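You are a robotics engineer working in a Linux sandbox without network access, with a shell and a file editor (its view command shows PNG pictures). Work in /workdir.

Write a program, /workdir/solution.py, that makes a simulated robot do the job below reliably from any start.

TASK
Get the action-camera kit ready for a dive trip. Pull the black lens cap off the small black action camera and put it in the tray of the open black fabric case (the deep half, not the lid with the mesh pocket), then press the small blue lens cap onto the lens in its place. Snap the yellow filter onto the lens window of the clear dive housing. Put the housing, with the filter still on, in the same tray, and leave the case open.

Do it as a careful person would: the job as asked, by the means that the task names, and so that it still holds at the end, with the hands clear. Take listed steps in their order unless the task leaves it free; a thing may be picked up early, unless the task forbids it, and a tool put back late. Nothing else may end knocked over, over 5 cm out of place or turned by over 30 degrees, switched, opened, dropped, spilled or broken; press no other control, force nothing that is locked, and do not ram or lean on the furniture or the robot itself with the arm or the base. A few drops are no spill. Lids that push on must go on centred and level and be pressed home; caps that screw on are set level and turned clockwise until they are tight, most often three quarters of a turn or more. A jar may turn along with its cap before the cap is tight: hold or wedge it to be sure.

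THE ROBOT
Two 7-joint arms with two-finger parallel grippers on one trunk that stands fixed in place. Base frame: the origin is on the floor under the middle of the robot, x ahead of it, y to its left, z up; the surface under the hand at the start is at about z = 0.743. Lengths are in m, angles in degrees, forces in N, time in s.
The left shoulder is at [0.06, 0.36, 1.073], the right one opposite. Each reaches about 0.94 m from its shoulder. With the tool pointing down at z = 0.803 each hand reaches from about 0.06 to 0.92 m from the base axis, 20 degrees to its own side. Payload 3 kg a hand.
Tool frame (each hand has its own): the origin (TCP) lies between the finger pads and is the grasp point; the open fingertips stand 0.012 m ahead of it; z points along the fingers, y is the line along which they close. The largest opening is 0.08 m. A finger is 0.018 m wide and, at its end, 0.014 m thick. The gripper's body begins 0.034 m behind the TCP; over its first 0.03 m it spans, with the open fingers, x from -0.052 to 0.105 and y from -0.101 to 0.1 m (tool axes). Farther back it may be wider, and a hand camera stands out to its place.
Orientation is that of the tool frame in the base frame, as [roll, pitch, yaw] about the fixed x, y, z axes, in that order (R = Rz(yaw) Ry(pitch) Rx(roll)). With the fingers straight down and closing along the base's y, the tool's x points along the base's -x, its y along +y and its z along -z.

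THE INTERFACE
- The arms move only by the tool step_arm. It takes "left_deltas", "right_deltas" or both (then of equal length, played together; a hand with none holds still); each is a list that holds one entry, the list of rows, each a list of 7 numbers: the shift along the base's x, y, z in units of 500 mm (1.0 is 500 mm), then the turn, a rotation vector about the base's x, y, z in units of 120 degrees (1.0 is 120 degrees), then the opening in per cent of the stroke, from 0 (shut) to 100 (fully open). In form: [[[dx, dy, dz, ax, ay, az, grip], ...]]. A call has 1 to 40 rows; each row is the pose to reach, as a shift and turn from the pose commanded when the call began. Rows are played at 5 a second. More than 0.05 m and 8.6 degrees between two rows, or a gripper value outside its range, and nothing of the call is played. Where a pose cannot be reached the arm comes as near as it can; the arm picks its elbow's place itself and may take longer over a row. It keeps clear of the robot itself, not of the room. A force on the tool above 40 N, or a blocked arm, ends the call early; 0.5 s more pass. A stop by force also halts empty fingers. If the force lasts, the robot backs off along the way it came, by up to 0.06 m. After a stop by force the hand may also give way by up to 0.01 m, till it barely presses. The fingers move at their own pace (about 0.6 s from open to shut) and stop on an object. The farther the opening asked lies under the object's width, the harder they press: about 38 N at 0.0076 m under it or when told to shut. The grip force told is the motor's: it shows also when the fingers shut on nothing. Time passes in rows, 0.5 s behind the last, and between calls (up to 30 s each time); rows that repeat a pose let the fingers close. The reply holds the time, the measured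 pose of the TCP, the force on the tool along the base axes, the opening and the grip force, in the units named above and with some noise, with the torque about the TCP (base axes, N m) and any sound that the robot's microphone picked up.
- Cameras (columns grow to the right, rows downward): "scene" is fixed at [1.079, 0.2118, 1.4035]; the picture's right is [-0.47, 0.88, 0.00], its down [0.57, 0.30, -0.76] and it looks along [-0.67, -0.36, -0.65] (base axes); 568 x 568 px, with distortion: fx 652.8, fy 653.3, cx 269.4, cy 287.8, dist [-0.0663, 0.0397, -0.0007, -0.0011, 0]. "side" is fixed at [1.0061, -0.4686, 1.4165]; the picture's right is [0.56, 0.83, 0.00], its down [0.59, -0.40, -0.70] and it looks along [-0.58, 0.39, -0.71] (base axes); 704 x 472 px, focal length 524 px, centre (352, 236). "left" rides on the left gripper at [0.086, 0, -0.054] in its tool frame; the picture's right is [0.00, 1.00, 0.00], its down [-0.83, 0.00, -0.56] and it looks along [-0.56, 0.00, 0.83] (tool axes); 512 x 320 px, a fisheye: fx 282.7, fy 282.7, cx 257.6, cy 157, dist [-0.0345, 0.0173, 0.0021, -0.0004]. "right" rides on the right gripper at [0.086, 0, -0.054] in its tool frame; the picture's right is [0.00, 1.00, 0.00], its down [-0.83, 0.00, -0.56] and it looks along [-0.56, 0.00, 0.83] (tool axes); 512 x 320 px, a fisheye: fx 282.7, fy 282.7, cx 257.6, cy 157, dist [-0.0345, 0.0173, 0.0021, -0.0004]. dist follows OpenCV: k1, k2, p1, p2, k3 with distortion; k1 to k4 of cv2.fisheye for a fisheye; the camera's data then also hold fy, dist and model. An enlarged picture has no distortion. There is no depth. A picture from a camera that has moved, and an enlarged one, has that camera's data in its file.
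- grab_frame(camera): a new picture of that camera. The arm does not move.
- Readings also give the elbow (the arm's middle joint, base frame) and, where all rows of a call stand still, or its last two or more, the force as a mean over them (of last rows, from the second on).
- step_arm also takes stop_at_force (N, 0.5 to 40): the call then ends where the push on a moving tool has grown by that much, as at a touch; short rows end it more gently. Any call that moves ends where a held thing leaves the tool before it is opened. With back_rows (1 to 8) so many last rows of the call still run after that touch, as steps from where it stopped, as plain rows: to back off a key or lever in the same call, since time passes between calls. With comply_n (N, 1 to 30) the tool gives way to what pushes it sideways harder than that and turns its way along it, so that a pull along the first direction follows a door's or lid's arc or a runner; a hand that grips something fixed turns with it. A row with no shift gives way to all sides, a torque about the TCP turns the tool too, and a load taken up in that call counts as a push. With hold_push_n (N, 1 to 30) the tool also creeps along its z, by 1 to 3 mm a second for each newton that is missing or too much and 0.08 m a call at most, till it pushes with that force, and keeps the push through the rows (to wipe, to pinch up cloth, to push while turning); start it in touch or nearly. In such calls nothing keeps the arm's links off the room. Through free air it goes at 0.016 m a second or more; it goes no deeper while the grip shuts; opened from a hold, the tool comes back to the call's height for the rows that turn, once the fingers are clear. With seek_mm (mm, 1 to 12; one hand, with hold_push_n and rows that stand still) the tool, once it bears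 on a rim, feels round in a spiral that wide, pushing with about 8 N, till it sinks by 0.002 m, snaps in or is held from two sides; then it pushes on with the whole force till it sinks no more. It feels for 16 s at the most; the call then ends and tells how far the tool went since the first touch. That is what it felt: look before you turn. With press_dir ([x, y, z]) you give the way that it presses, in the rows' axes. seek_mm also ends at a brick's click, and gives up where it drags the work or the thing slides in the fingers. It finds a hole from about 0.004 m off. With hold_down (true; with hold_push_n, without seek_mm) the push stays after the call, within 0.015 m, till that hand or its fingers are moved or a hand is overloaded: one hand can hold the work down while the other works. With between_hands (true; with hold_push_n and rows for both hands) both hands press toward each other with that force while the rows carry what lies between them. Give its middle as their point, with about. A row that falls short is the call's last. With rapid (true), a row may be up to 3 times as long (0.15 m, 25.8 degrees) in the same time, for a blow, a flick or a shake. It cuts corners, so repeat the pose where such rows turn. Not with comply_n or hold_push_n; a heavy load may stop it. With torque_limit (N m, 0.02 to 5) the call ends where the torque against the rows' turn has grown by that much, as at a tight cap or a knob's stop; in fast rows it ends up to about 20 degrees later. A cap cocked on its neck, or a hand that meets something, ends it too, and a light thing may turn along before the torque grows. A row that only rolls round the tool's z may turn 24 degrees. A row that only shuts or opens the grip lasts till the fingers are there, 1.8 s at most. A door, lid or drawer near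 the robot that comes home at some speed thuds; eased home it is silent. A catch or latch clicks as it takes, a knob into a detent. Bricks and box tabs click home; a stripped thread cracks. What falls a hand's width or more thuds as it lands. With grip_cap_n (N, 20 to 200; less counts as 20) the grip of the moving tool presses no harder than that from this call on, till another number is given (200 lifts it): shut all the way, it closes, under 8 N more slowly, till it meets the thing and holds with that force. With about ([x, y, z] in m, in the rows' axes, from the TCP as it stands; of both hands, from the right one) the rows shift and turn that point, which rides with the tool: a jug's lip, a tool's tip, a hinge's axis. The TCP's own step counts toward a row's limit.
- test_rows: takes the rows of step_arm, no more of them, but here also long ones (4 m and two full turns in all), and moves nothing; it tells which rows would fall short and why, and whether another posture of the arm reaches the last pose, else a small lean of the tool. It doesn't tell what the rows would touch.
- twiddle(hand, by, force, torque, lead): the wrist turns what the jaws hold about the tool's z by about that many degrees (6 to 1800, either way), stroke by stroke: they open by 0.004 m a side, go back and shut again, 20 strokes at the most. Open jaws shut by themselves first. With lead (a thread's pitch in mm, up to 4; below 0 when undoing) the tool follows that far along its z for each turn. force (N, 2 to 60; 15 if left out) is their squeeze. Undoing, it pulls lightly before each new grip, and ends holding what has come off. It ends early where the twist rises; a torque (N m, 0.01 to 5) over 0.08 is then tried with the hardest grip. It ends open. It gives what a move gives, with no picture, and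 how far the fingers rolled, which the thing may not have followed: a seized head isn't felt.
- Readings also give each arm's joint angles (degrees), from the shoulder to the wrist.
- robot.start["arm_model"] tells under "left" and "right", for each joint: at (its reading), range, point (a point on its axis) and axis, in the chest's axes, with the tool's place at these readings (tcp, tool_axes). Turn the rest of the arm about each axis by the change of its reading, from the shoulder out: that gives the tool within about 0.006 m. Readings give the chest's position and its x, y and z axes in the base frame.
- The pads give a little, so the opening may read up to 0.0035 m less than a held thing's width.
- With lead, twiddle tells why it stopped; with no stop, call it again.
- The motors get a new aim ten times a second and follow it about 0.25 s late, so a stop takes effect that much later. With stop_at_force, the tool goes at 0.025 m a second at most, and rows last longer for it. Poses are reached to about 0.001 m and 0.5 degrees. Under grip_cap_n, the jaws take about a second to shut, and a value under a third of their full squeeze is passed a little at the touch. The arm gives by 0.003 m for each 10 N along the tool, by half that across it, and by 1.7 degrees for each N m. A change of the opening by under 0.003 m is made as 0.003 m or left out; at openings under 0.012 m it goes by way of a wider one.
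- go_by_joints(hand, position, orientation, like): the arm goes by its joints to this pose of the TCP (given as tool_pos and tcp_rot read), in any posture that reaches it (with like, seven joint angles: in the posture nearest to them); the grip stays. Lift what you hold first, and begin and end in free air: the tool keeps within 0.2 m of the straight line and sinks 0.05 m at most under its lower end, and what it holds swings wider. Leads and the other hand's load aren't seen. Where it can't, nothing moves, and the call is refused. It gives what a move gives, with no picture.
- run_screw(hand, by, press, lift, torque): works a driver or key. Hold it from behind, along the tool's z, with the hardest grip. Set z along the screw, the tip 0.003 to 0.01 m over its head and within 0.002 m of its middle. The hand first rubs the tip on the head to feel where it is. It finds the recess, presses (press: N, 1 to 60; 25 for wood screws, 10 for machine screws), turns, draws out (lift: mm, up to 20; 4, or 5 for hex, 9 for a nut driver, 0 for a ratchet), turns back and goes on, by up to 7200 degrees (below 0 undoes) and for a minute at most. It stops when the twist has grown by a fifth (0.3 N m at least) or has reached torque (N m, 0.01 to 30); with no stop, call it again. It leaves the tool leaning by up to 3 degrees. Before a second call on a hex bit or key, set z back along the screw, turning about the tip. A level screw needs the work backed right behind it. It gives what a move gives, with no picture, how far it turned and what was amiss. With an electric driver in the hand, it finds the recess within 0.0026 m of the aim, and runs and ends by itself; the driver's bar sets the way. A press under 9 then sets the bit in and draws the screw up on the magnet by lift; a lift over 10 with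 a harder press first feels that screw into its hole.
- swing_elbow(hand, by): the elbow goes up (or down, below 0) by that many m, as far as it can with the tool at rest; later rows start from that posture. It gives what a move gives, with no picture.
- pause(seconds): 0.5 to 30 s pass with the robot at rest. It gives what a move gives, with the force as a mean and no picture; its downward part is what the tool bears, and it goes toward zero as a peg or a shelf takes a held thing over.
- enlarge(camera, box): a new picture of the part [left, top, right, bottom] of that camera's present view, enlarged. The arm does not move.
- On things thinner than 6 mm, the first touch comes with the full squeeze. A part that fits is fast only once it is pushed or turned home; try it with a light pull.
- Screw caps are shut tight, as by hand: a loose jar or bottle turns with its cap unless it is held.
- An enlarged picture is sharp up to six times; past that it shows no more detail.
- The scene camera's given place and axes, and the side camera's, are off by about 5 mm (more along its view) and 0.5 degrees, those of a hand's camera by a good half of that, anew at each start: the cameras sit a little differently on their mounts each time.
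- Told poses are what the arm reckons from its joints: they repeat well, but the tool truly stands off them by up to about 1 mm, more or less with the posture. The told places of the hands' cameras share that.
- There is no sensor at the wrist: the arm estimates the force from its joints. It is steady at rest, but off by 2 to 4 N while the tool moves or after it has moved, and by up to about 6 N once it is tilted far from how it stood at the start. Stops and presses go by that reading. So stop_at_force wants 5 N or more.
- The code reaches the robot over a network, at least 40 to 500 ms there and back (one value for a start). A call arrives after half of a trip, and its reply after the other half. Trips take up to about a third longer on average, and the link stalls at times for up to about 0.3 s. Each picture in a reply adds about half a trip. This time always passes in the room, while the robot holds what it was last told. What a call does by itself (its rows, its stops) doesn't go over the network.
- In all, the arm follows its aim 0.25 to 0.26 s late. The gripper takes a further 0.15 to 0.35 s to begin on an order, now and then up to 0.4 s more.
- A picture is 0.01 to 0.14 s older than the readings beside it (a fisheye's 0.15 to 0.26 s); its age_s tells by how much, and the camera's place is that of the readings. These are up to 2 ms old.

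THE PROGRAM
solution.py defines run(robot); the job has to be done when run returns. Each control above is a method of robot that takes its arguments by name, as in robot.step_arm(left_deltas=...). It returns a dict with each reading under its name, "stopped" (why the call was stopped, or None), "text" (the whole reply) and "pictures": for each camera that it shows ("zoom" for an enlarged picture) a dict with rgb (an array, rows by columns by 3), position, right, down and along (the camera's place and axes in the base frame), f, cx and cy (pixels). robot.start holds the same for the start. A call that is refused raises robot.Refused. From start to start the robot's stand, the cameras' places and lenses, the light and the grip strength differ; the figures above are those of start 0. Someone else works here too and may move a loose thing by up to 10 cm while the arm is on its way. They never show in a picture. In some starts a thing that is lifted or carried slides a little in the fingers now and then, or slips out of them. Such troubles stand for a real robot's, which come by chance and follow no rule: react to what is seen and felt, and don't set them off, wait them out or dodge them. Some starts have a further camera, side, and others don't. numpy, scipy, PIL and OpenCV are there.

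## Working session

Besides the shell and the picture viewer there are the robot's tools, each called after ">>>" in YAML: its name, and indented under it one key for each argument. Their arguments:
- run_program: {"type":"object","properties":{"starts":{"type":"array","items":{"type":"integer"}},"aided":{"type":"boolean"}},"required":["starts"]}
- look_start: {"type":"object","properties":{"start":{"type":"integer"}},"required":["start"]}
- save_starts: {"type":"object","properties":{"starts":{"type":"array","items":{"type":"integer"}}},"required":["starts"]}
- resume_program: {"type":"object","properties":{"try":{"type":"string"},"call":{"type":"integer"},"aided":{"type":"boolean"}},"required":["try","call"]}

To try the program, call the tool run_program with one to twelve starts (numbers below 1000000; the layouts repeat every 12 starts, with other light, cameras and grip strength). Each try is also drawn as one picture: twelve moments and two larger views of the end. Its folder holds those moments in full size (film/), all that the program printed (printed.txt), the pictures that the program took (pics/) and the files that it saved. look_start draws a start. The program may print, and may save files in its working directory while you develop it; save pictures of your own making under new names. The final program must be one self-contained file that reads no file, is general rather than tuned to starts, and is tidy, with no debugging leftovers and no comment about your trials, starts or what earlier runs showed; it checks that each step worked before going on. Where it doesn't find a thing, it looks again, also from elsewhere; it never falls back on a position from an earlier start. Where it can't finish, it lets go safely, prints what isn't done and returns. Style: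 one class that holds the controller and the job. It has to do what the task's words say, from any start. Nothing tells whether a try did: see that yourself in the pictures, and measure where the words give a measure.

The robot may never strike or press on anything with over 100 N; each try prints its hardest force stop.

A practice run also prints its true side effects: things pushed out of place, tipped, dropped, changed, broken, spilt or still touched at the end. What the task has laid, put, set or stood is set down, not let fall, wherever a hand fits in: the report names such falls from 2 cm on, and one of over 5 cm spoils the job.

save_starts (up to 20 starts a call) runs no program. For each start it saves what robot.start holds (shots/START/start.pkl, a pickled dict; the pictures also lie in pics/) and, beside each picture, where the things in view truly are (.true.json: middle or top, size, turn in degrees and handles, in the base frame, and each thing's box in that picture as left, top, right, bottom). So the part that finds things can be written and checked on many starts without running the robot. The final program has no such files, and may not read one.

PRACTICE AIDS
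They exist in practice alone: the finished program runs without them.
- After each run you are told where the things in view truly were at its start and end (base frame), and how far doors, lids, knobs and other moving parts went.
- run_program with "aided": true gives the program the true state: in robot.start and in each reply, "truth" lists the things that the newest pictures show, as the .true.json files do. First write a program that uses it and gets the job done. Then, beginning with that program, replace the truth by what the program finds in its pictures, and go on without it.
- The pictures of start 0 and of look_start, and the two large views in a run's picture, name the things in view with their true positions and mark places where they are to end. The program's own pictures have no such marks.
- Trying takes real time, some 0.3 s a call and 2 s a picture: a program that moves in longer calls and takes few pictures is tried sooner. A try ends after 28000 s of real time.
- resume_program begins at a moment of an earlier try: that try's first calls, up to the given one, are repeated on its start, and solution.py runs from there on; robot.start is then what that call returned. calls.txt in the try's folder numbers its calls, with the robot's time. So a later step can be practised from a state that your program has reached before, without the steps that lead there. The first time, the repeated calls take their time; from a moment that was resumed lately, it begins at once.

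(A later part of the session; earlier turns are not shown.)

```bash
cd /workdir && cat dev/lib.py
```

```text
from contextlib import suppress
from itertools import product
from types import SimpleNamespace

import cv2
import numpy as np
from scipy.ndimage import gaussian_filter1d
from scipy.spatial.transform import Rotation

MM = 1e-3


# ---------------------------------------------------------------- poses

def turn(axis, degrees):
    """The 4 x 4 pose of a turn about one axis."""
    pose = np.eye(4)
    pose[:3, :3] = Rotation.from_euler(axis, degrees, degrees=True).as_matrix()
    return pose


def shift(x=0.0, y=0.0, z=0.0):
    """The 4 x 4 pose of a shift."""
    pose = np.eye(4)
    pose[:3, 3] = x, y, z
    return pose


def twist(values):
    """The pose of a shift (mm) and a rotation vector (degrees)."""
    pose = shift(*values[:3])
    pose[:3, :3] = Rotation.from_rotvec(values[3:], degrees=True).as_matrix()
    return pose


def untwist(pose):
    return np.r_[pose[:3, 3], Rotation.from_matrix(pose[:3, :3]).as_rotvec(degrees=True)]


def step_to(start, goal):
    """The shift (mm) and the turn (degrees), both along the frame's axes, that lead from one pose to another."""
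    return np.r_[(goal - start)[:3, 3], untwist(goal @ inverse(start))[3:]]


def stepped(start, step):
    """The pose to which such a step leads."""
    pose = twist(step) @ start
    pose[:3, 3] = start[:3, 3] + step[:3]
    return pose


def inverse(pose):
    return np.linalg.inv(pose)


def apply(pose, points):
    return np.asarray(points, float) @ pose[:3, :3].T + pose[:3, 3]


def heading(pose):
    """The direction in which a pose's y axis lies, less 90 degrees."""
    return float(np.degrees(np.arctan2(-pose[0, 1], pose[1, 1])))


def lean(pose):
    """The angle between a pose's z axis and that of its frame."""
    return float(np.degrees(np.arccos(np.clip(pose[2, 2], -1, 1))))


def wrap(angle, period=360.0):
    return (angle + period / 2) % period - period / 2


def gap(a, b):
    """The level distance between two poses."""
    return float(np.linalg.norm(a[:2, 3] - b[:2, 3]))


# ---------------------------------------------------------------- shapes

def outline(half, radius, count):
    """Points and outward normals round a rounded rectangle."""
    a, b = half[0] - radius, half[1] - radius
    arc = radius * np.pi / 2
    s = (np.arange(count // 4) + 0.5) / (count // 4) * (a + b + arc)
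    angle = np.clip((s - b) / radius, 0, np.pi / 2)
    normals = np.c_[np.cos(angle), np.sin(angle), 0 * s]
    points = np.c_[a - np.maximum(s - b - arc, 0), np.minimum(s, b), 0 * s] + radius * normals
    mirrors = [(1, 1, 1), (-1, 1, 1), (-1, -1, 1), (1, -1, 1)]
    return np.vstack([points * m for m in mirrors]), np.vstack([normals * m for m in mirrors])


def contour(kind, centre, half, radius, count, profile=((0, 0),), hole=False, under=False, width=0.8, face=0):
    """A rounded rectangle as it shows in a picture.

    kind tells how its inside compares with its outside ('bright', 'dark', 'blue' or
    'any'), or that it is a bright 'line' of that width. profile lists the (outward,
    upward) corners of its wall, of which a view sees the outermost, or in a hole the
    innermost. A contour that lies under the model's cover may be hidden by it, and one
    whose face is 1 or -1 shows only from above or from below.
    """
    points, normals = outline(half, radius, count)
    return SimpleNamespace(kind=kind, points=points + centre, normals=normals,
                           tangents=np.cross([0, 0, 1], normals), profile=np.array(profile, float),
                           hole=hole, under=under, width=width, face=face)


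def block(centre, half, radius, low, high):
    """The corners of an upright block with rounded sides."""
    points = outline(half, radius, 32)[0] + [*centre, 0]
    return np.vstack([points + [0, 0, low], points + [0, 0, high]])


def rounded(low, high, radius):
    """The profile of a wall whose upper edge is rounded."""
    angles = np.radians(np.arange(0, 91, 15))
    return [(0, low)] + [(radius * (np.cos(a) - 1), high + radius * (np.sin(a) - 1)) for a in angles]


# ---------------------------------------------------------------- pictures

def camera_pose(picture):
    """The told pose of a picture's camera, with z along its view."""
    pose = shift(*np.asarray(picture['position']) / MM)
    pose[:3, :3] = Rotation.from_matrix(np.c_[picture['right'], picture['down'], picture['along']]).as_matrix()
    return pose


def make_view(picture, pose):
    """An enlarged picture, ready for measuring, taken from that camera pose."""
    rgb = picture['rgb'].astype(np.float32)
    grey = rgb.mean(axis=2)
    cast = np.median(rgb[::4, ::4].reshape(-1, 3), axis=0) + 4
    balanced = rgb * np.clip(cast.mean() / cast, 0.75, 1.33)
    grain = np.median(np.abs(grey - cv2.GaussianBlur(grey, (0, 0), 1.5))) * 1.5
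    return SimpleNamespace(pose=pose, f=picture['f'], centre=np.array([picture['cx'], picture['cy']]),
                           rgb=cv2.blur(balanced, (3, 3)), grey=grey, blue=balanced[..., 2] - balanced[..., 0],
                           grain=max(float(grain), 0.4), clear=np.ones(grey.shape, np.uint8))


def project(view, points):
    local = apply(inverse(view.pose), points)
    return view.centre + view.f * local[..., :2] / np.maximum(local[..., 2:], 1.0)


def sample(image, pixels):
    """An image's values at those pixels, zero outside it."""
    pixels = np.asarray(pixels, np.float32)
    grid = pixels.reshape(len(pixels), -1, 2)
    return cv2.remap(image, grid, None, cv2.INTER_LINEAR).reshape(pixels.shape[:-1] + image.shape[2:])


def blot(mask, view, points, margin=2):
    """Clear the mask where a convex body with these corners shows."""
    hull = cv2.convexHull(np.clip(project(view, points), -5000, 5000).round().astype(np.int32))
    cv2.fillConvexPoly(mask, hull, 0)
    cv2.polylines(mask, [hull], True, 0, 2 * margin + 1)


def silhouette(part, eye):
    """The points of a contour that form its edge as seen from eye."""
    sight = eye - part.points
    slope = (sight * part.normals).sum(axis=1) / sight[:, 2]
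    reach = part.profile[:, 0] - slope[:, None] * part.profile[:, 1]
    out, up = part.profile[np.argmax(-reach if part.hole else reach, axis=1)].T
    return part.points + out[:, None] * part.normals + up[:, None] * [0, 0, 1]


def find_edges(view, part, pose, reach, clear):
    """Look across a contour, up to reach mm to each side, for its edge in the picture.

    Gives the model's points in view, the pixels found, their normals in the picture,
    which of them count as found, and the pixels in a mm.
    """
    points = silhouette(part, apply(inverse(pose), view.pose[:3, 3]))
    pixels = project(view, apply(pose, points))
    keep = sample(clear, pixels) > 0
    if not keep.any():
        return None
    points, pixels = points[keep], pixels[keep]
    along = project(view, apply(pose, points + 0.1 * part.tangents[keep])) - pixels
    along /= np.linalg.norm(along, axis=1, keepdims=True) + 1e-12
    across = along[:, ::-1] * [1, -1]
    outward = project(view, apply(pose, points + 0.1 * part.normals[keep])) - pixels
    across *= np.sign((across * outward).sum(axis=1))[:, None]
    scale = view.f / max(apply(inverse(view.pose) @ pose, points)[:, 2].mean(), 20.0)

    limit = max(reach * scale, 2.0)
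    offsets = np.arange(-np.ceil(limit) - 10, np.ceil(limit) + 10.1, 0.5)
    grid = (pixels[:, None, None] + offsets[None, :, None, None] * across[:, None, None]
            + np.arange(-2, 3)[None, None, :, None] * along[:, None, None])
    grid = np.clip(grid, 0, np.array(view.grey.shape[::-1]) - 1)
    grey = sample(view.grey, grid).mean(axis=2)
    floor = 0.02 * gaussian_filter1d(grey, 12, axis=1) + 0.5 * view.grain
    if part.kind == 'line':
        sigma = max(part.width * scale, 2.0)
        response = (gaussian_filter1d(grey, sigma * 0.7, axis=1) - gaussian_filter1d(grey, sigma * 1.4, axis=1))
    elif part.kind == 'blue':
        response = -gaussian_filter1d(sample(view.blue, grid).mean(axis=2), 3, order=1, axis=1) * 2
    else:
        response = gaussian_filter1d(grey, 2, order=1, axis=1) * 2
        response = {'dark': response, 'bright': -response, 'any': np.abs(response)}[part.kind]
    strength = (response / floor)[:, 1:-1]
    peaks = (response[:, 1:-1] >= response[:, :-2]) & (response[:, 1:-1] > response[:, 2:])
    peaks &= (strength > 1) & (np.abs(offsets[1:-1]) <= limit)
    merit = peaks * np.sqrt(np.abs(strength)) * np.exp(-(offsets[1:-1] / limit) ** 2)
    best, rows = merit.argmax(axis=1) + 1, np.arange(len(points))
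    before, top, after = (response[rows, best + k] for k in (-1, 0, 1))
    offset = offsets[best] + np.clip(0.25 * (before - after) / (before - 2 * top + after - 1e-6), -0.5, 0.5)
    return SimpleNamespace(view=view, points=points, pixels=pixels + offset[:, None] * across,
                           across=across, found=merit.max(axis=1) > 0, scale=scale)


def all_edges(model, views, pose, reach):
    edges = []
    for view in views:
        beneath, height = view.clear, apply(inverse(pose), view.pose[:3, 3])[2]
        if model.cover is not None:
            beneath = view.clear.copy()
            blot(beneath, view, apply(pose, model.cover))
        edges += [find_edges(view, part, pose, reach, beneath if part.under else view.clear)
                  for part in model.parts if part.face * height >= 0]
    return [e for e in edges if e is not None]


def misses(edges, pose):
    """How far (mm) the edges found lie from those of the model at that pose."""
    return np.concatenate([((e.pixels - project(e.view, apply(pose, e.points))) * e.across).sum(axis=1) / e.scale
                           for e in edges])


def agreement(model, views, pose, within=0.35):
    """The share of the model's edges in view that the pictures show at that pose."""
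    edges = all_edges(model, views, pose, 1.5 * within)
    total = sum(len(part.points) for part in model.parts)
    if not edges:
        return 0.0
    found = np.concatenate([e.found for e in edges])
    allowed = np.concatenate([np.full(len(e.found), max(within, 0.9 / e.scale)) for e in edges])
    return float((found & (np.abs(misses(edges, pose)) < allowed)).sum() / max(len(found), 0.3 * total))


def fit(model, views, guess, spread, rounds=(4, 3, 2, 1.2, 0.7, 0.5)):
    """The pose near guess at which the model's edges meet those in the views.

    spread tells how far each of the six coordinates (mm, degrees) may be off, and rounds
    how far (mm) the edges are looked for in each round.
    """
    values = np.zeros(6)
    for reach in rounds:
        edges = all_edges(model, views, guess @ twist(values), reach)
        if not edges:
            break
        found = np.concatenate([e.found for e in edges])
        miss = misses(edges, guess @ twist(values))
        slopes = np.stack([(miss - misses(edges, guess @ twist(values + 0.01 * step))) / 0.01
                           for step in np.eye(6)], axis=1)
        prior = np.diag((reach / np.asarray(spread, float)) ** 2)
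        change = np.zeros(6)
        for width in (1.0, 0.5, 0.3, 0.2, 0.2):
            weights = found / (1 + ((miss - slopes @ change) / (width * reach)) ** 2)
            change = np.linalg.solve(slopes.T @ (weights[:, None] * slopes) + prior,
                                     slopes.T @ (weights * miss) - prior @ values)
        values = values + change
    return guess @ twist(values)


def support(model, views, pose):
    """The agreement of the worst of the views with a pose, when each may be off by a little."""
    alone = [fit(model, [view], pose, (2, 2, 1, 1, 1, 1), (1.5, 1, 0.7, 0.5)) for view in views]
    return min(agreement(model, [view], own) - 0.1 * max(gap(own, pose) - 0.9, 0) ** 2
               for view, own in zip(views, alone))


def sight_lines(view, pixels):
    return np.c_[(np.asarray(pixels) - view.centre) / view.f, np.ones(len(pixels))] @ view.pose[:3, :3].T


def on_level(view, pixels, height):
    """Where the rays through those pixels meet a level plane."""
    rays = sight_lines(view, pixels)
    return view.pose[:3, 3] + rays * (view.pose[2, 3] - height) / np.maximum(-rays[:, 2:], 0.3)


def edge_map(view, height):
    """The directions of a view's edges on a level plane, a mm to the cell, and the map's corner."""
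    rows, columns = view.grey.shape
    ends = on_level(view, [(0, 0), (columns, 0), (0, rows), (columns, rows)], height)[:, :2]
    low, high = ends.min(axis=0).round(), ends.max(axis=0).round()
    x, y = np.mgrid[low[0]:high[0], low[1]:high[1]]
    pixels = project(view, np.dstack([x, y, np.full(x.shape, height)]))
    grey = cv2.GaussianBlur(sample(cv2.blur(view.grey, (3, 3)), pixels), (0, 0), 0.6)
    clear = cv2.erode(sample(view.clear, pixels), np.ones((7, 7), np.uint8))
    dx, dy = np.gradient(grey)
    weight = clear / (dx ** 2 + dy ** 2 + (0.03 * grey + 0.4 * view.grain) ** 2)
    directions = np.dstack([dx ** 2 - dy ** 2, 2 * dx * dy]) * weight[..., None]
    return cv2.GaussianBlur(directions, (0, 0), 0.8), low


def candidates(model, view, surface, count=5):
    """Rough poses, with their scores, at which the model may lie on a level surface."""
    height = surface + model.rest[2, 3] + model.level
    directions, corner = edge_map(view, height)
    sight = on_level(view, [np.array(view.grey.shape[::-1]) / 2], height)[0] - view.pose[:3, 3]
    points = np.vstack([part.points + [0, 0, part.profile[:, 1].mean() - model.level] for part in model.parts])
    normals = np.vstack([part.normals for part in model.parts])
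    near = np.abs(points[:, 2]) < 10
    size = int(np.linalg.norm(points, axis=1).max()) + 12
    directions = cv2.copyMakeBorder(directions, size, size, size, size, cv2.BORDER_CONSTANT)
    found = []
    for yaw in np.arange(0, model.period, 240 / size):
        spin = turn('z', yaw)
        turned, (nx, ny, _) = apply(spin, points[near]), apply(spin, normals[near]).T
        cells = (turned[:, :2] - turned[:, 2:] * sight[:2] / sight[2]).round().astype(int) + size
        template = np.zeros((2 * size + 1, 2 * size + 1, 2), np.float32)
        np.add.at(template, tuple(cells.clip(0, 2 * size).T), np.c_[nx ** 2 - ny ** 2, 2 * nx * ny] / len(nx))
        scores = cv2.matchTemplate(directions, template, cv2.TM_CCORR)
        for _ in range(3):
            _, score, _, cell = cv2.minMaxLoc(scores)
            cv2.circle(scores, cell, 8, -1, -1)
            found.append((score, shift(*(corner + cell[::-1]), surface) @ spin @ model.rest))
    best = []
    for score, pose in sorted(found, key=lambda item: -item[0]):
        fresh = all(gap(pose, other) > 8 or abs(wrap(heading(pose) - heading(other), model.period)) > 25
                    for _, other in best)
        if score > 0.3 and len(best) < count and fresh and model.tone(view, pose):
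            best.append((score, pose))
    return best


def patch(view, pose, centre, half):
    """The colours on a grid over a level patch of a thing, not a number where it is out of view."""
    x, y = np.meshgrid(np.linspace(-1, 1, 13) * half[0], np.linspace(-1, 1, 13) * half[1])
< truncated lines 334-353 >
..., [view], pose)
            if (share > model.sure and share + score > best_merit and abs(pose[2, 3] - guess[2, 3]) < slack
                    and model.tone(view, pose)):
                best, best_merit = pose, share + score
    return best


def blob_poses(model, view, table):
    """Rough poses, at any slant and either way up, that would explain the blobs of a thing's colour in a view."""
    mask = (model.hue(view.rgb + 4) * view.clear).astype(np.uint8)
    blobs = sorted(cv2.findContours(mask, cv2.RETR_LIST, cv2.CHAIN_APPROX_SIMPLE)[0], key=cv2.contourArea)[-6:]
    area = np.ptp(model.parts[0].points[:, :2], axis=0).prod()
    slants = [np.eye(4)] + [turn('z', way) @ turn('x', tilt) for tilt in (22, 45, 68) for way in range(0, 360, 45)]
    for blob, slant in product(blobs, slants):
        rays = sight_lines(view, blob[:, 0]) @ slant[:3, :3]
        if len(rays) < 8 or rays[:, 2].max() > -0.35:
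            continue
        centre, sides, angle = cv2.minAreaRect(np.float32(rays[:, :2] / -rays[:, 2:]))
        middle = view.pose[:3, 3] + slant[:3, :3] @ [*centre, -1] * np.sqrt(area / (np.prod(sides) + 1e-9))
        if -15 < middle[2] - table < 75:
            for spin, flip in product((0, 90), (0, 180)):
                yield shift(*middle) @ slant @ turn('z', angle + spin) @ turn('x', flip) @ shift(z=-model.level)


def best_pose(model, views, guesses, enough):
    """The pose, fitted freely from one of the guesses, that all the views show best, if well enough."""
    slant = 20 if model.hue else 1
    poses = [fit(model, views, guess, (5, 5, 8, slant, slant, 10), (5, 4, 3, 2, 1.5, 1)) for guess in guesses]
    poses = sorted(poses, key=lambda pose: -agreement(model, views, pose, 0.8))
    best, best_merit = None, 0.0
    for pose in [pose for pose in poses if lean(pose) < 90][:5] + [pose for pose in poses if lean(pose) > 90][:5]:
        share = support(model, views, pose)
        merit = share + 0.08 * sum(part.face * pose[2, 2] >= 0 for part in model.parts)
        if share > enough and merit > best_merit and any(model.tone(view, pose) for view in views):
            best, best_merit = pose, merit
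    return best


# ---------------------------------------------------------------- the hand

HANDS = ('left', 'right')
SIDE = {'left': 1, 'right': -1}
OTHER = {'left': 'right', 'right': 'left'}
SHOULDER = {hand: np.array([60, 360 * SIDE[hand], 1073]) for hand in HANDS}
DOWN = turn('y', 180)
CAMERA_MOUNT = shift(85.5, 0, -55) @ turn('y', -34.27) @ turn('z', 90)
TIP = 12.0
ROW_UNITS = np.array([500, 500, 500, 120, 120, 120])
PARK_JOINTS = [-16, 0, 0, 133, 0, 47, -16]


def finger_edges(opening):
    """The creases of the two fingers that face the hand's camera, as a model in the tool frame."""
    nodes = np.array([(8.71, 14.25, 9.55), (8.76, 9.41, 9.62), (8.91, 9.35, -5.90), (8.76, 14.34, -5.81),
                      (8.89, 15.56, -5.94), (9.15, 7.98, -6.07), (-9.47, 7.96, -6.13),
                      (10.40, 25.15, -22.62), (10.29, 25.22, -31.89)]) + [0, opening / 2, 0]
    parts = []
    for side in (-1, 1):
        points, tangents = [], []
        for ends in ((0, 1), (1, 2), (3, 0), (5, 6), (7, 4), (8, 7)):
            first, last = nodes[list(ends)] * [1, side, 1]
            length = np.linalg.norm(last - first)
            steps = np.arange(0.8, length - 0.7, 0.5)[:, None]
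            points.append(first + steps * (last - first) / length)
            tangents.append(np.ones_like(steps) * (last - first) / length)
        points, tangents = np.vstack(points), np.vstack(tangents)
        normals = side * np.cross(points - CAMERA_MOUNT[:3, 3], tangents) / 100
        parts.append(SimpleNamespace(kind='bright', points=points, normals=normals, tangents=tangents,
                                     profile=np.zeros((1, 2)), hole=False, under=False, face=0))
    return SimpleNamespace(parts=parts, cover=None)


def finger_bodies(opening):
    """The corners of the convex pieces of the two fingers, in the tool frame."""
    sections = [(11, 9, 0, 14.3), (-6, 9.5, 0, 15.5), (-6, 9.5, 7, 15.5), (-23, 11, 10, 25.2), (-40, 11, 10, 25.2)]
    return [np.array([(sign * x, side * (opening / 2 + y), z) for z, x, *faces in piece
                      for y in faces for sign in (-1, 1)])
            for side in (-1, 1) for piece in (sections[:2], sections[2:])]


def hand_points(opening):
    """Points on the fingers and on the fronts of the gripper's body and camera, in the tool frame."""
    fingers = [(x, side * (opening / 2 + y), z) for side in (-1, 1) for x in (-9, 0, 9)
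               for y, z in ((0, TIP), (7, TIP), (14.3, TIP), (16, -6), (21, -14), (25.2, -23))]
    body = [(x, y, z) for x, z in ((-30, -50), (-20, -34), (20, -34), (30, -50)) for y in range(-100, 101, 20)]
    camera = [(x, y, z) for x, z in ((72, -48), (88, -42), (104, -42)) for y in (-20, 0, 20)]
    return np.array(fingers + body + camera, float)


def overreach(hand, tool):
    """By how many mm a tool pose takes the wrist beyond its comfortable distance from the shoulder."""
    x, y, z = apply(inverse(tool), SHOULDER[hand])
    return float(np.hypot(np.hypot(x, y) - 88, z + 207) - 708)


def into_reach(hand, tool, margin=0.0):
    """A tool pose, drawn level toward the shoulder till it is in reach by that many mm."""
    inward = (SHOULDER[hand] - tool[:3, 3]) * [1, 1, 0]
    while overreach(hand, tool) > -margin:
        tool = shift(*inward / 200) @ tool
    return tool


def reaches(hand, tool):
    return overreach(hand, tool) < 0 and -170 < SIDE[hand] * heading(tool) < 70 and lean(tool) > 130


def nearer_hand(point):
    return 'left' if point[1] > 0 else 'right'


def pinch(spin, tilt, height):
    """A tool pose in a thing's frame, with the lowest edge of the fingertips at that height."""
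    edge = np.clip(tilt, -9, 9)
    return shift(z=height) @ turn('z', spin) @ shift(x=-edge * 4 / 9) @ turn('y', -tilt) @ DOWN @ shift(-edge, 0, -TIP)


# ---------------------------------------------------------------- the things

def model(parts, box=None, solids=None, rest=np.eye(4), level=0.0, period=360, cover=None, sure=0.5,
          tone=lambda view, pose: True, hue=None):
    """What is known of a thing's shape.

    box holds two corners of the room that it takes up and solids the boxes that it fills,
    rest is its pose on a level surface, level the height of its main contours, period the
    turn after which it looks the same, sure the share of its edges that must be seen, tone
    a test of its look at a pose and hue a test of a colour that only it has.
    """
    radius = max(np.linalg.norm(part.points[:, :2], axis=1).max() for part in parts)
    return SimpleNamespace(parts=parts, box=np.array(box, float), solids=np.array(solids or [box], float), rest=rest,
                           level=level, period=period, cover=cover, sure=sure, tone=tone, hue=hue, radius=radius)


def blue_hue(rgb):
    return rgb[..., 2] > 1.4 * rgb[..., 0] + 8


def yellow_hue(rgb):
    return (rgb[..., :2].min(axis=-1) > 1.15 * rgb[..., 2] + 10) & (rgb[..., 1] > 0.7 * rgb[..., 0])


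def is_blue(view, pose):
    return blue_hue(colour(view, pose, (0, 0, 7), (10, 10)))


def is_black(view, pose):
    """Tell whether a cap's top is black and plain, unlike the bare lens, which has its shape."""
    rgb, grey = colour(view, pose, (0, 0, 7), (9, 9)), patch(view, pose, (0, 0, 7), (9, 9)).mean(axis=2)
    roughness = np.percentile(np.abs(np.r_[np.diff(grey, 2), np.diff(grey.T, 2)]), 95)
    return (rgb.max() < 1.3 * rgb.min() + 6 and rgb.mean() < 1.5 * np.median(view.grey) + 15
            and roughness < 0.15 * rgb.mean() + 6 * view.grain)


def is_yellow(view, pose):
    return yellow_hue(colour(view, pose, (0, 0, 9), (12, 16)))


def is_beside_lid(view, pose):
    """Tell whether the lid's pocket, with its light contents, lies on the tray's x side."""
    pocket, floor, beyond = (colour(view, pose, centre, half).mean() for centre, half in
                             (((105, 0, -5), (20, 40)), ((0, -45, 0), (35, 15)), ((-105, 0, -5), (20, 40))))
    return pocket > np.nanmax([2 * floor, 2 * np.median(view.grey), beyond])


def blue_cap(half=(16.23, 17.68)):
    """The blue cap, which is soft and may be squeezed to other half widths."""
    return model([contour('blue', (0, 0, 0), half, 8.0, 100, rounded(0, 6.94, 1.83)),
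                  contour('dark', (0, 0, 0), np.subtract(half, 2.1), 5.9, 120, face=-1)],
                 box=CAP_BOX, level=4, period=180, sure=0.7, tone=is_blue, hue=blue_hue)


CAP_BOX = [(-16.3, -17.7, 0), (16.3, 17.7, 7)]
LENS = (-6.4, 15.25)
ON_LENS = shift(*LENS)
THINGS = {
    'filter': model([contour('bright', (0, 0, 0), (18.63, 22.91), 5.0, 120, [(0, 8.5), (1.5, 10)], hole=True, face=1),
                     contour('bright', (0, 0, 0), (18.6, 22.9), 5.9, 120, [(0, 0), (0, 6.8)], hole=True, face=-1)],
                    box=[(-24.3, -28.9, 0), (24.3, 28.9, 10)], level=9, period=180, sure=0.7, tone=is_yellow, hue=yellow_hue),
    'housing': model([contour('dark', (0, 0, 0), (18.0, 23.0), 6.7, 100, [(0, -2.5), (0, -0.5), (-0.4, 0)]),
                      contour('any', (0, 0, 0), (13.9, 19.05), 3.3, 80, [(0, -3), (0, 0)], hole=True),
                      contour('line', (-9, 14, -8), (27.3, 37.3), 9.8, 140, under=True),
                      contour('line', (-9, 14.2, -33.9), (26.8, 37.0), 8.9, 60, under=True)],
                     box=[(-63, -28, -39), (26, 58, 0)],
                     solids=[[(-18, -23, -39), (18, 23, 0)], [(-38, -26, -39), (26, 58, -7)],
                             [(-63, -17, -39), (-38, 46, -8)]],
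                     rest=shift(z=39), level=-6, cover=block((0, 0), (18, 23), 6.7, -3, 0)),
    'camera': model([contour('line', (0, 0, -1.5), (21.84, 31.78), 6.9, 120, under=True, width=1.4),
                     contour('dark', (-9.5, -17.63, 0), (7.77, 11.83), 0.6, 64, under=True),
                     contour('line', (11.08, -21.1, 0.76), (2.13, 2.13), 2.13, 20, under=True, width=0.6)],
                    box=[(-24, -36, -27), (60, 34, 6)],
                    solids=[[(-22, -1, -27), (9, 32, 5)], [(-24, -36, -27), (40, 34, 0)], [(40, -22, -27), (60, 22, 6)]],
                    rest=shift(z=27) @ turn('y', -4.2),
                    cover=block(LENS, (15.8, 17.3), 7.5, 0, 6.6)),
    'case': model([contour('dark', (0, 0, 0), (52.2, 72.2), 17.5, 200),
                   contour('line', (0, 0, 0), (58.8, 78.8), 24, 100, width=1.5)],
                  box=[(-62, -81, -36), (186, 81, 1)],
                  solids=[[(-62, -81, -36), (-52, 81, 1)], [(52, -81, -36), (186, 81, 1)],
                          [(-62, -81, -36), (62, -72, 1)], [(-62, 72, -36), (62, 81, 1)]],
                  rest=shift(z=36.5), sure=0.4, tone=is_beside_lid),
    'blue cap': blue_cap(),
    'black cap': model([contour('any', (0, 0, 0), (16.05, 17.6), 7.8, 100, rounded(0.3, 6.95, 1.3)),
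                        contour('any', (0, 0, 0), (14.0, 15.55), 5.8, 120, face=-1)],
                       box=CAP_BOX, level=4, period=180, sure=0.6, tone=is_black),
}
PARTS = ('black cap', 'blue cap', 'filter')

# Where a part sits on its base, the corner of the seat that it is hooked over, that corner's height,
# and the height over the seat under which the part is home.
FITS = {'blue cap': SimpleNamespace(base='camera', seat=ON_LENS, corner=np.array([-11.7, 13.2, 0]), rim=4.9, home=1.6),
        'filter': SimpleNamespace(base='housing', seat=shift(z=-6.4), corner=np.array([16, -21, 0]), rim=5.9, home=1.1)}

# Tool poses in the camera's frame: one that pinches the black cap, one with a fingertip beside the lens.
PULL = ON_LENS @ shift(y=2) @ pinch(-90, 18, 0)
HOLD = ON_LENS @ shift(-2, -31) @ turn('z', 90) @ turn('y', -38) @ DOWN @ shift(-7, 47, -11)

# Places in the case's frame, whose origin is in the middle of the tray's rim.
TRAY_FLOOR = shift(z=-31.5)
TRAY = np.array([(-58, -78, -42), (58, 78, 16)])
CAP_IN_TRAY = TRAY_FLOOR @ shift(-31, -28)
HOUSING_IN_TRAY = TRAY_FLOOR @ shift(21, 11.5) @ THINGS['housing'].rest

SURVEY_SPOTS = [(580, 260), (580, 90), (740, 60), (740, -140), (580, -70), (580, -230)]
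SEARCH_SPOTS = list(product((500, 640, 780), (-375, -225, -75, 75, 225, 375)))
IN_SEAT = np.array([1.4, 1.4, 3.0, 3, 3, 4])
CARRY_HEIGHT = 46.0
FREE_HEIGHT = 100.0
ATTEMPTS = 8


def corners(box):
    return np.array(list(product(*box.T)))


def room(points, pose, boxes):
    """The least distance of some points from boxes at that pose, below zero inside one."""
    local = apply(inverse(pose), points)
    return min(float(np.maximum(low - local, local - high).max(axis=1).min()) for low, high in boxes)


def hold(name, hand, grasp, origin=None, goal=None):
    """How a hand holds a part.

    grasp is the tool's pose on the part and pose the part's in the tool, origin and goal
    tell from where and to where it is carried, and hang how far its load hangs under it.
    """
    return SimpleNamespace(name=name, hand=hand, grasp=grasp, pose=inverse(grasp), origin=origin, goal=goal,
                           width=float(2 * THINGS[name].box[1] @ np.abs(grasp[:3, 1])), hang=0.0)


def squeeze(held):
    """The opening that holds a part: the filter is hard, the caps are soft."""
    return 0 if held.name == 'filter' else held.width - 5.5


def flip(name):
    """The turn that leaves a cap or the filter in its place, but upside down."""
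    return shift(z=THINGS[name].box[1, 2]) @ turn('y', 180)


def upright(name, pose):
    """That turn if a part lies upside down at this pose, else no turn."""
    return flip(name) if lean(pose) > 90 else np.eye(4)


def hull(name):
    """The corners of a cap or of the filter."""
    *half, height = THINGS[name].box[1]
    return block((0, 0), half, 8, 0, height)


def refine(name, views, rough, table):
    """A thing's pose, near a rough one, that all the views bear out, or None.

    A coloured thing shows so sharply that the views themselves are brought into line on it.
    """
    thing = THINGS[name]
    pose = fit(thing, views, rough, (3, 3, 3, 1, 1, 3), (3, 2.5, 2, 2))
    if name in PARTS:
        sight = rough[:3, 3] - views[0].pose[:3, 3]
        guesses = [guess @ way for guess in (pose, rough, shift(*sight * 7 / sight[2]) @ rough)
                   for way in (np.eye(4), flip(name))]
        best = best_pose(thing, views, guesses, thing.sure + 0.15)
        if best is None and thing.hue:
            best = best_pose(thing, views, [*guesses, *blob_poses(thing, views[-1], table)], thing.sure)
        pose = pose if best is None else best
    if support(thing, views, pose) < thing.sure:
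        return None
    if thing.hue:
        alone = [fit(thing, [view], pose, (3, 3, 5, 8, 8, 3), (2.5, 1.5, 1, 0.7, 0.5)) for view in views]
        pose = pose @ twist(np.mean([untwist(inverse(pose) @ own) for own in alone], axis=0))
        for view, own in zip(views, alone):
            view.pose = shift(*(pose - own)[:3, 3]) @ view.pose
    return pose
```

```bash
cd /workdir && sed -n 328,358p dev/lib.py; echo ------; sed -n 1,340p dev/job.py
```

```text
    return best


def patch(view, pose, centre, half):
    """The colours on a grid over a level patch of a thing, not a number where it is out of view."""
    x, y = np.meshgrid(np.linspace(-1, 1, 13) * half[0], np.linspace(-1, 1, 13) * half[1])
    pixels = project(view, apply(pose, np.dstack([x, y, 0 * x]) + centre))
    return np.where(sample(view.clear, pixels)[..., None] > 0, sample(view.rgb, pixels) + 4, np.nan)


def colour(view, pose, centre, half):
    """The median colour of such a patch, as far as it is in view."""
    colours = patch(view, pose, centre, half)
    seen = colours[np.isfinite(colours[..., 0])]
    return np.median(seen, axis=0) if len(seen) > 16 else np.full(3, np.nan)


def detect(model, views, surface, slack):
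    """The pose at which one of the views shows the thing best, within slack mm of a level surface."""
    rough = [(score, pose, view) for view in views for score, pose in candidates(model, view, surface)]
    best, best_merit = None, 0.0
    for score, guess, view in sorted(rough, key=lambda item: -item[0])[:6]:
        sight = guess[:3, 3] - view.pose[:3, 3]
        for rise in np.linspace(-slack, slack, 2 * round(slack / 7) + 3)[1:-1]:
            pose = fit(model, [view], shift(*sight * rise / sight[2]) @ guess, (5, 5, 3, 0.5, 0.5, 5))
            share = agreement(model, [view], pose)
            if (share > model.sure and share + score > best_merit and abs(pose[2, 3] - guess[2, 3]) < slack
                    and model.tone(view, pose)):
                best, best_merit = pose, share + score
    return best

------


class DiveKit:
    """The controller of the two arms, and the job."""

    def __init__(self, robot):
        self.robot = robot
        self.readings = robot.start
        self.heard = ''
        self.opening = {hand: self.width(hand) for hand in HANDS}
        self.told_mount = {hand: inverse(self.tool(hand)) @ camera_pose(robot.start['pictures'][hand])
                           for hand in HANDS}
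        self.mount = dict(self.told_mount)
        self.table = 743.0
        self.at = {}
        self.held = None
        self.snapped = set()
        self.camera_shift = np.zeros(3)
        self.swings = [0, 100, -50]

    # ------------------------------------------------------------ moving

    def tool(self, hand):
        pose = shift(*np.asarray(self.readings[f'{hand}_tool_pos']) / MM)
        pose[:3, :3] = Rotation.from_euler('xyz', self.readings[f'{hand}_tcp_rot'], degrees=True).as_matrix()
        return pose

    def width(self, hand):
        return self.readings[f'{hand}_grip_width'] / MM

    def force(self, hand):
        return np.asarray(self.readings[f'{hand}_force'], float)

    def listen(self, reply):
        """Note the sounds that a reply tells of."""
        self.heard += ' '.join(line for line in reply['text'].splitlines() if 'heard' in line)
        return reply

    def feels(self, hand):
        """Tell whether a hand's fingers press on anything, giving a soft thing time to spring back against them."""
        for _ in range(2):
            if self.readings[f'{hand}_finger_force'] < 0.7:
                self.readings = self.listen(self.robot.pause(seconds=0.5))
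        return self.readings[f'{hand}_finger_force'] >= 0.7

    def read(self, reply):
        """Take the readings after a move and check that what was held still is; give why the move was stopped."""
        self.readings, held = self.listen(reply), self.held
        if held and (self.width(held.hand) < held.width - 20 or not self.feels(held.hand)):
            self.at[held.name], self.held = self.carried(), None
            self.at[held.name][2, 3] = self.table + held.hang
            raise RuntimeError(f'the {held.name} slipped out of the fingers')
        return reply['stopped'] or ''

    def play(self, hand, steps, **options):
        """Play shifts and turns (mm, degrees) from the present aim; tell whether the hand was stopped.

        The arm also halts when a soft thing stirs in the fingers. The rest of the way is then played anew.
        """
        grip = float(np.clip(self.opening[hand] / 0.8, 0, 100))
        path = [stepped(self.tool(hand), step) for step in steps]
        for _ in range(ATTEMPTS):
            rows = [(step / ROW_UNITS).tolist() + [grip] for step in steps]
            stopped = self.read(self.robot.step_arm(**{f'{hand}_deltas': [rows]}, **options))
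            if 'left the tool' not in stopped:
                break
            steps = [step_to(self.tool(hand), pose) for pose in path]
            steps = steps[int(np.argmin(np.linalg.norm(np.multiply(steps, [1, 1, 1, 6, 6, 6]), axis=1))):]
        return bool(stopped)

    def jaws(self, hand, opening):
        self.opening[hand] = opening
        self.play(hand, np.zeros((3, 6)))

    def nudge(self, hand, offset, pace=10.0, **options):
        """Shift a hand by so many mm, at pace mm a row; tell whether it was stopped."""
        count = int(np.clip(np.ceil(np.linalg.norm(offset) / pace), 1, 38))
        shares = np.minimum(np.arange(1, count + 3) / count, 1)
        return self.play(hand, shares[:, None] * np.r_[offset, 0, 0, 0], **options)

    def follow(self, hand, path, **options):
        """Move a hand through some poses, a row to each; tell whether it was stopped."""
        return self.play(hand, [step_to(self.tool(hand), pose) for pose in path + path[-1:]], **options)

    def glide(self, hand, goal, pace=None, **options):
        """Move a hand straight to a pose, its heading never passing 180 degrees; tell whether it was stopped."""
        start = self.tool(hand)
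        offset, spin = (goal - start)[:3, 3], heading(goal) - heading(start)
        rest = untwist(inverse(turn('z', spin) @ start) @ goal) * [0, 0, 0, 1, 1, 1]
        rows = max(np.linalg.norm(offset) / (pace or (25 if self.held else 45)), (abs(spin) + np.linalg.norm(rest)) / 7.5)
        path = []
        for share in np.linspace(0, 1, int(rows) + 2)[1:40]:
            path.append(turn('z', share * spin) @ start @ twist(share * rest))
            path[-1][:3, 3] = start[:3, 3] + share * offset
        return self.follow(hand, path, **options)

    def move(self, hand, goal, pace=None):
        """Move a hand through free air to a pose."""
        for _ in range(5):
            if np.abs(untwist(inverse(goal) @ self.tool(hand))).max() < 2.5:
                return
            if self.glide(hand, goal, pace):
                raise RuntimeError(f'the {hand} hand was stopped on its way')
        raise RuntimeError(f'the {hand} hand does not get to where it is needed')

    def settle(self, hand, goal):
        """Move a hand gently to a pose, and correct it till it is there to half a mm or as near as it gets."""
        idle = self.force(hand)
        stopped = self.glide(hand, goal, 5, stop_at_force=10)
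        for attempt in range(8):
            if stopped or np.linalg.norm(self.force(hand) - idle) > 10:
                raise RuntimeError(f"something is in the {hand} hand's way")
            offset, turned = np.split(step_to(self.tool(hand), goal), 2)
            turned *= np.abs(turned) > 0.45
            if np.linalg.norm(offset * [1, 1, 0.5]) < 0.5 + attempt / 20 and not turned.any():
                return
            stopped = self.play(hand, [np.clip(np.r_[0.8 * offset, turned], -3, 3)] * 2)
        if np.linalg.norm((goal - self.tool(hand))[:3, 3]) > 2:
            raise RuntimeError(f'the {hand} hand does not get to where it is needed')

    def travel(self, hand, goal):
        """Go to a pose by a way that keeps the fingers and what they hold above the things."""
        start, held, floor = self.tool(hand), self.held, self.table + FREE_HEIGHT
        if held and held.hand == hand:
            points = np.vstack([apply(held.pose, hull(held.name)), hand_points(held.width)])
            floor = self.table + CARRY_HEIGHT + held.hang - min((points @ pose[2, :3]).min() for pose in (start, goal))
        if gap(start, goal) > 5 or abs(heading(start) - heading(goal)) > 5:
            for pose in (start, goal):
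                self.move(hand, shift(z=max(floor - pose[2, 3], 0)) @ pose)
        self.move(hand, goal)

    def splay(self, hand):
        """How far the upper arm is twisted from the posture with the elbow on top."""
        return abs(self.readings[f'{hand}_joint angles'][2])

    def park(self, hand):
        """Take a hand out of the way, and straighten its arm there if it can be done."""
        self.travel(hand, shift(540, 500 * SIDE[hand], self.table + 230) @ DOWN)
        if self.splay(hand) > 25:
            with suppress(self.robot.Refused):
                self.read(self.robot.go_by_joints(hand=hand, position=self.readings[f'{hand}_tool_pos'],
                                                  orientation=self.readings[f'{hand}_tcp_rot'], like=PARK_JOINTS))

    def make_way(self, hand):
        """Park the other hand, and this one too if its arm needs straightening."""
        self.park(OTHER[hand])
        if self.splay(hand) > 70:
            self.park(hand)

    # ------------------------------------------------------------ seeing

    def enlarge(self, hand, box):
        return self.listen(self.robot.enlarge(camera=hand, box=[int(edge) for edge in box]))['pictures']['zoom']

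    def calibrate(self, hand):
        """Find how a hand's camera sits on its mount from the look of the fingers, shut and open."""
        self.jaws(hand, 0)
        pictures = [self.enlarge(hand, (166, 200, 346, 320))]
        self.jaws(hand, 80)
        pictures += [self.enlarge(hand, (45, 205, 165, 320)), self.enlarge(hand, (347, 205, 467, 320))]
        told = self.told_mount[hand]
        views = [make_view(picture, told) for picture in pictures]
        fingers = model(finger_edges(79.9).parts + finger_edges(-2.06).parts)
        tries = [fit(fingers, views, shift(*told[:3, :3] @ offset), (9, 9, 9, 0.01, 0.01, 0.01), (6, 4, 3, 2, 1))
                 for offset in np.vstack([np.zeros(3), np.diag([4, 4, 9]), -np.diag([4, 4, 9])])]
        pose = max(tries, key=lambda pose: agreement(fingers, views, pose))
        pose = fit(fingers, views, pose, (3, 3, 3, 1, 1, 1), (1, 0.5, 0.3, 0.3))
        if agreement(fingers, views, pose) < 0.6:
            return False
        self.mount[hand] = inverse(pose) @ told
        return True

    def photograph(self, hand, point, radius):
        """A view from a hand's camera of what lies within radius mm of a point, less the fingers."""
        lens = self.robot.start['pictures'][hand]
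        size = np.array(lens['rgb'].shape[1::-1])
        ray = apply(inverse(self.tool(hand) @ self.mount[hand]), point)
        aside = np.hypot(*ray[:2]) + 1e-9
        half = np.clip(lens['f'] * np.arctan(radius / np.linalg.norm(ray)), 45, size.min() / 2)
        middle = np.array([lens['cx'], lens['cy']]) + lens['f'] * np.arctan2(aside, ray[2]) * ray[:2] / aside
        middle = np.clip(middle, half, size - half)
        picture = self.enlarge(hand, np.r_[middle - half, middle + half])
        tool = camera_pose(picture) @ inverse(self.told_mount[hand])
        view = make_view(picture, tool @ self.mount[hand])
        view.tool = tool
        for side, pose in ((hand, tool), (OTHER[hand], self.tool(OTHER[hand]))):
            for piece in finger_bodies(self.width(side)):
                blot(view.clear, view, apply(pose, piece))
        return view

    def look(self, hand, point, radius, distance, swing=0.0):
        """Photograph a point from about that distance, the camera swung round it toward the hand's own side."""
        distance = max(distance, (self.table + FREE_HEIGHT + 55 - point[2]) / 0.87)
        goal = shift(*point) @ turn('z', -swing * SIDE[hand]) @ shift(85 - 0.5 * distance, 0, 0.87 * distance - 55) @ DOWN
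        self.make_way(hand)
        self.travel(hand, into_reach(hand, goal))
        return self.photograph(hand, point, radius)

    def overview(self, spot, swing=0.0):
        """A wide view of the table round a spot."""
        return self.look(nearer_hand(spot), (*spot, self.table), 150, 310, swing)

    def survey(self):
        """Calibrate the hands' cameras, look over the table and note where everything is."""
        for hand in HANDS:
            for x, y in ((560, 300), (620, 220), (520, 380)):
                self.travel(hand, shift(x, y * SIDE[hand], self.table + 200) @ DOWN)
                if self.calibrate(hand):
                    break
        views = [self.overview(spot) for spot in SURVEY_SPOTS]
        heights = []
        for name in ('filter', 'housing', 'camera', 'case', 'blue cap'):
            pose = detect(THINGS[name], views, self.table, 9 if heights else 28)
            if pose is not None:
                self.at[name] = pose
                heights.append(pose[2, 3] - THINGS[name].rest[2, 3])
                self.table = float(np.median(heights))
        return bool(heights)

    def spot(self, name, view, surface):
        """A thing's rough pose in a view: on a surface at that height, or else wherever it may have fallen."""
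        thing = THINGS[name]
        pose = detect(thing, [view], surface, 9)
        if pose is None and thing.hue:
            return best_pose(thing, [view], blob_poses(thing, view, self.table), thing.sure)
        if pose is None and name == 'black cap':
            return detect(thing, [view], self.table + 30, 12)
        return pose

    def measure(self, name, guess, swing):
        """Measure a thing's pose near a guess from two sides; give the two views, or None if they don't show it."""
        thing, hand = THINGS[name], nearer_hand(guess[:, 3])
        wide = self.look(hand, guess[:3, 3], thing.radius + 32, 140 + thing.radius, swing + 40)
        rough = self.spot(name, wide, guess[2, 3] - thing.rest[2, 3])
        if rough is None:
            return None
        views = [wide, self.look(hand, rough[:3, 3], max(thing.radius + 8, 45), 110 + thing.radius, swing)]
        pose = refine(name, views, rough, self.table)
        if pose is None:
            return None
        self.at[name] = pose
        return views

    def sightings(self, name):
        """Rough poses of a thing: where it was last known, then whatever a search of the table turns up."""
        last = np.mean(SURVEY_SPOTS, axis=0)
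        if name in self.at:
            last = self.at[name][:2, 3]
            yield self.at[name]
        spots = sorted([last, *SEARCH_SPOTS], key=lambda spot: np.linalg.norm(spot - last))
        for spot, swing in product(spots, (0, 70)):
            pose = self.spot(name, self.overview(spot, swing), self.table)
            if pose is not None and min(overreach(hand, shift(*pose[:3, 3]) @ DOWN) for hand in HANDS) < 50:
                yield pose

    def is_hidden(self, name, pose, swing):
        """Tell whether other things would hide some of a thing at that pose from a camera that is swung so far."""
        toward = apply(turn('z', -(swing + 20) * SIDE[nearer_hand(pose[:, 3])]), (-0.5, 0, 0.87))
        points = np.vstack([apply(pose, corners(THINGS[name].box)) + way * toward for way in range(10, 50, 4)])
        return any(room(points, place, THINGS[other].solids) < 0 for other, place in self.at.items() if other != name)

    def locate(self, name):
        """Find a thing and measure its pose; give the two views that show it."""
        for guess in self.sightings(name):
            for swing in sorted(self.swings, key=lambda swing: self.is_hidden(name, guess, swing)):
                views = self.measure(name, guess, swing)
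                if views:
                    return views
        raise LookupError(f'the {name} is not to be seen')

    def confirm(self, name, view):
        """Correct a thing's pose from a view in which it may be half hidden; tell whether it is still there."""
        thing = THINGS[name]
        poses = [fit(thing, [view], self.at[name] @ shift(x, y), (3, 3, 0.7, 0.2, 0.2, 3))
                 for x, y in ((0, 0), (4, 4), (-4, 4), (-4, -4), (4, -4))]
        shares = [agreement(thing, [view], pose) - 0.02 * gap(pose, self.at[name]) for pose in poses]
        if max(shares) < 0.7 * thing.sure:
            return False
        self.at[name] = poses[int(np.argmax(shares))]
        return True

    def confirm_held(self, view):
        """Correct the held thing's pose in the hand from a view, and mask it there; tell whether it was seen."""
        held, thing = self.held, THINGS[self.held.name]
        if held.name == 'blue cap':
            across = np.abs(held.pose[1, :2]) > 0.7
            thing = blue_cap(np.where(across, self.width(held.hand) / 2 + 0.4, thing.box[1, :2]))
        pose = fit(thing, [view], view.tool @ held.pose, (3, 3, 3, 4, 4, 2), (5, 4, 3, 2, 1.2, 0.7, 0.5))
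        seen = agreement(thing, [view], pose) > thing.sure
        if seen:
            held.pose = inverse(view.tool) @ pose
        blot(view.clear, view, apply(view.tool @ held.pose, hull(held.name)), 4)
        return seen

    def seating(self, name, views):
        """A part's shift and turn from its seat, or None if these views of it don't show its base under it."""
        base, seat, part, fast = FITS[name].base, FITS[name].seat, self.at[name], name in self.snapped
        if part[2, 3] < self.table + 15:
            return None
        for view in views:
            blot(view.clear, view, apply(part, hull(name)), 4)
        options = []
        for turned in (part, part @ turn('z', 180)):
            level = turn('z', heading(turned)) @ THINGS[base].rest
            level[:3, 3] = part[:3, 3]
            pose = fit(THINGS[base], views, (turned if fast else level) @ inverse(seat), (3, 3, 3, 1, 1, 3))
            options.append((agreement(THINGS[base], views, pose, 0.6), pose, turned))
        share, pose, turned = max(options, key=lambda option: option[0])
        if share > (0.3 if fast else 0.5):
            self.at[base] = pose
            return untwist(inverse(pose @ seat) @ turned)
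        if fast:
            raise RuntimeError(f'the {base} is not to be seen under the {name}')
        return None

    def is_in_tray(self, name):
        """Tell whether a thing, as last seen, lies down in the tray."""
        points = np.vstack([corners(box) for box in THINGS[name].solids])
        local = apply(inverse(self.at['case']) @ self.at[name], points)
        return bool(((local > TRAY[0]) & (local < TRAY[1])).all())

    # ------------------------------------------------------------ handling

    def carried(self):
        return self.tool(self.held.hand) @ self.held.pose

    def tightness(self, tool, opening, name):
        """By how many mm a hand at that pose comes too near to the table and to all things but the one named."""
        points = apply(shift(z=3) @ tool, hand_points(opening))
        rooms = [room(points, pose, THINGS[other].solids) for other, pose in self.at.items() if other != name]
        return sum(max(4 - space, 0) for space in rooms + [points[:, 2].min() + 3 - self.table])

    def plan(self, name, goals=None, tilts=range(0, 37, 4)):
        """Choose the hand, the grasp and the one of the goals that are best for carrying a thing."""
        start, options = self.at[name], []
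        for hand, goal, spin, tilt, height in product(HANDS, goals or [start], (0, 90, 180, 270), tilts, (1.0, 3.5)):
            plan = hold(name, hand, upright(name, start) @ pinch(spin, tilt, height), start, goal)
            ends = [start @ plan.grasp, goal @ plan.grasp]
            if all(reaches(hand, end) for end in ends):
                tight = self.tightness(ends[0], plan.width + 10, name) + self.tightness(ends[1], plan.width + 4, name)
```

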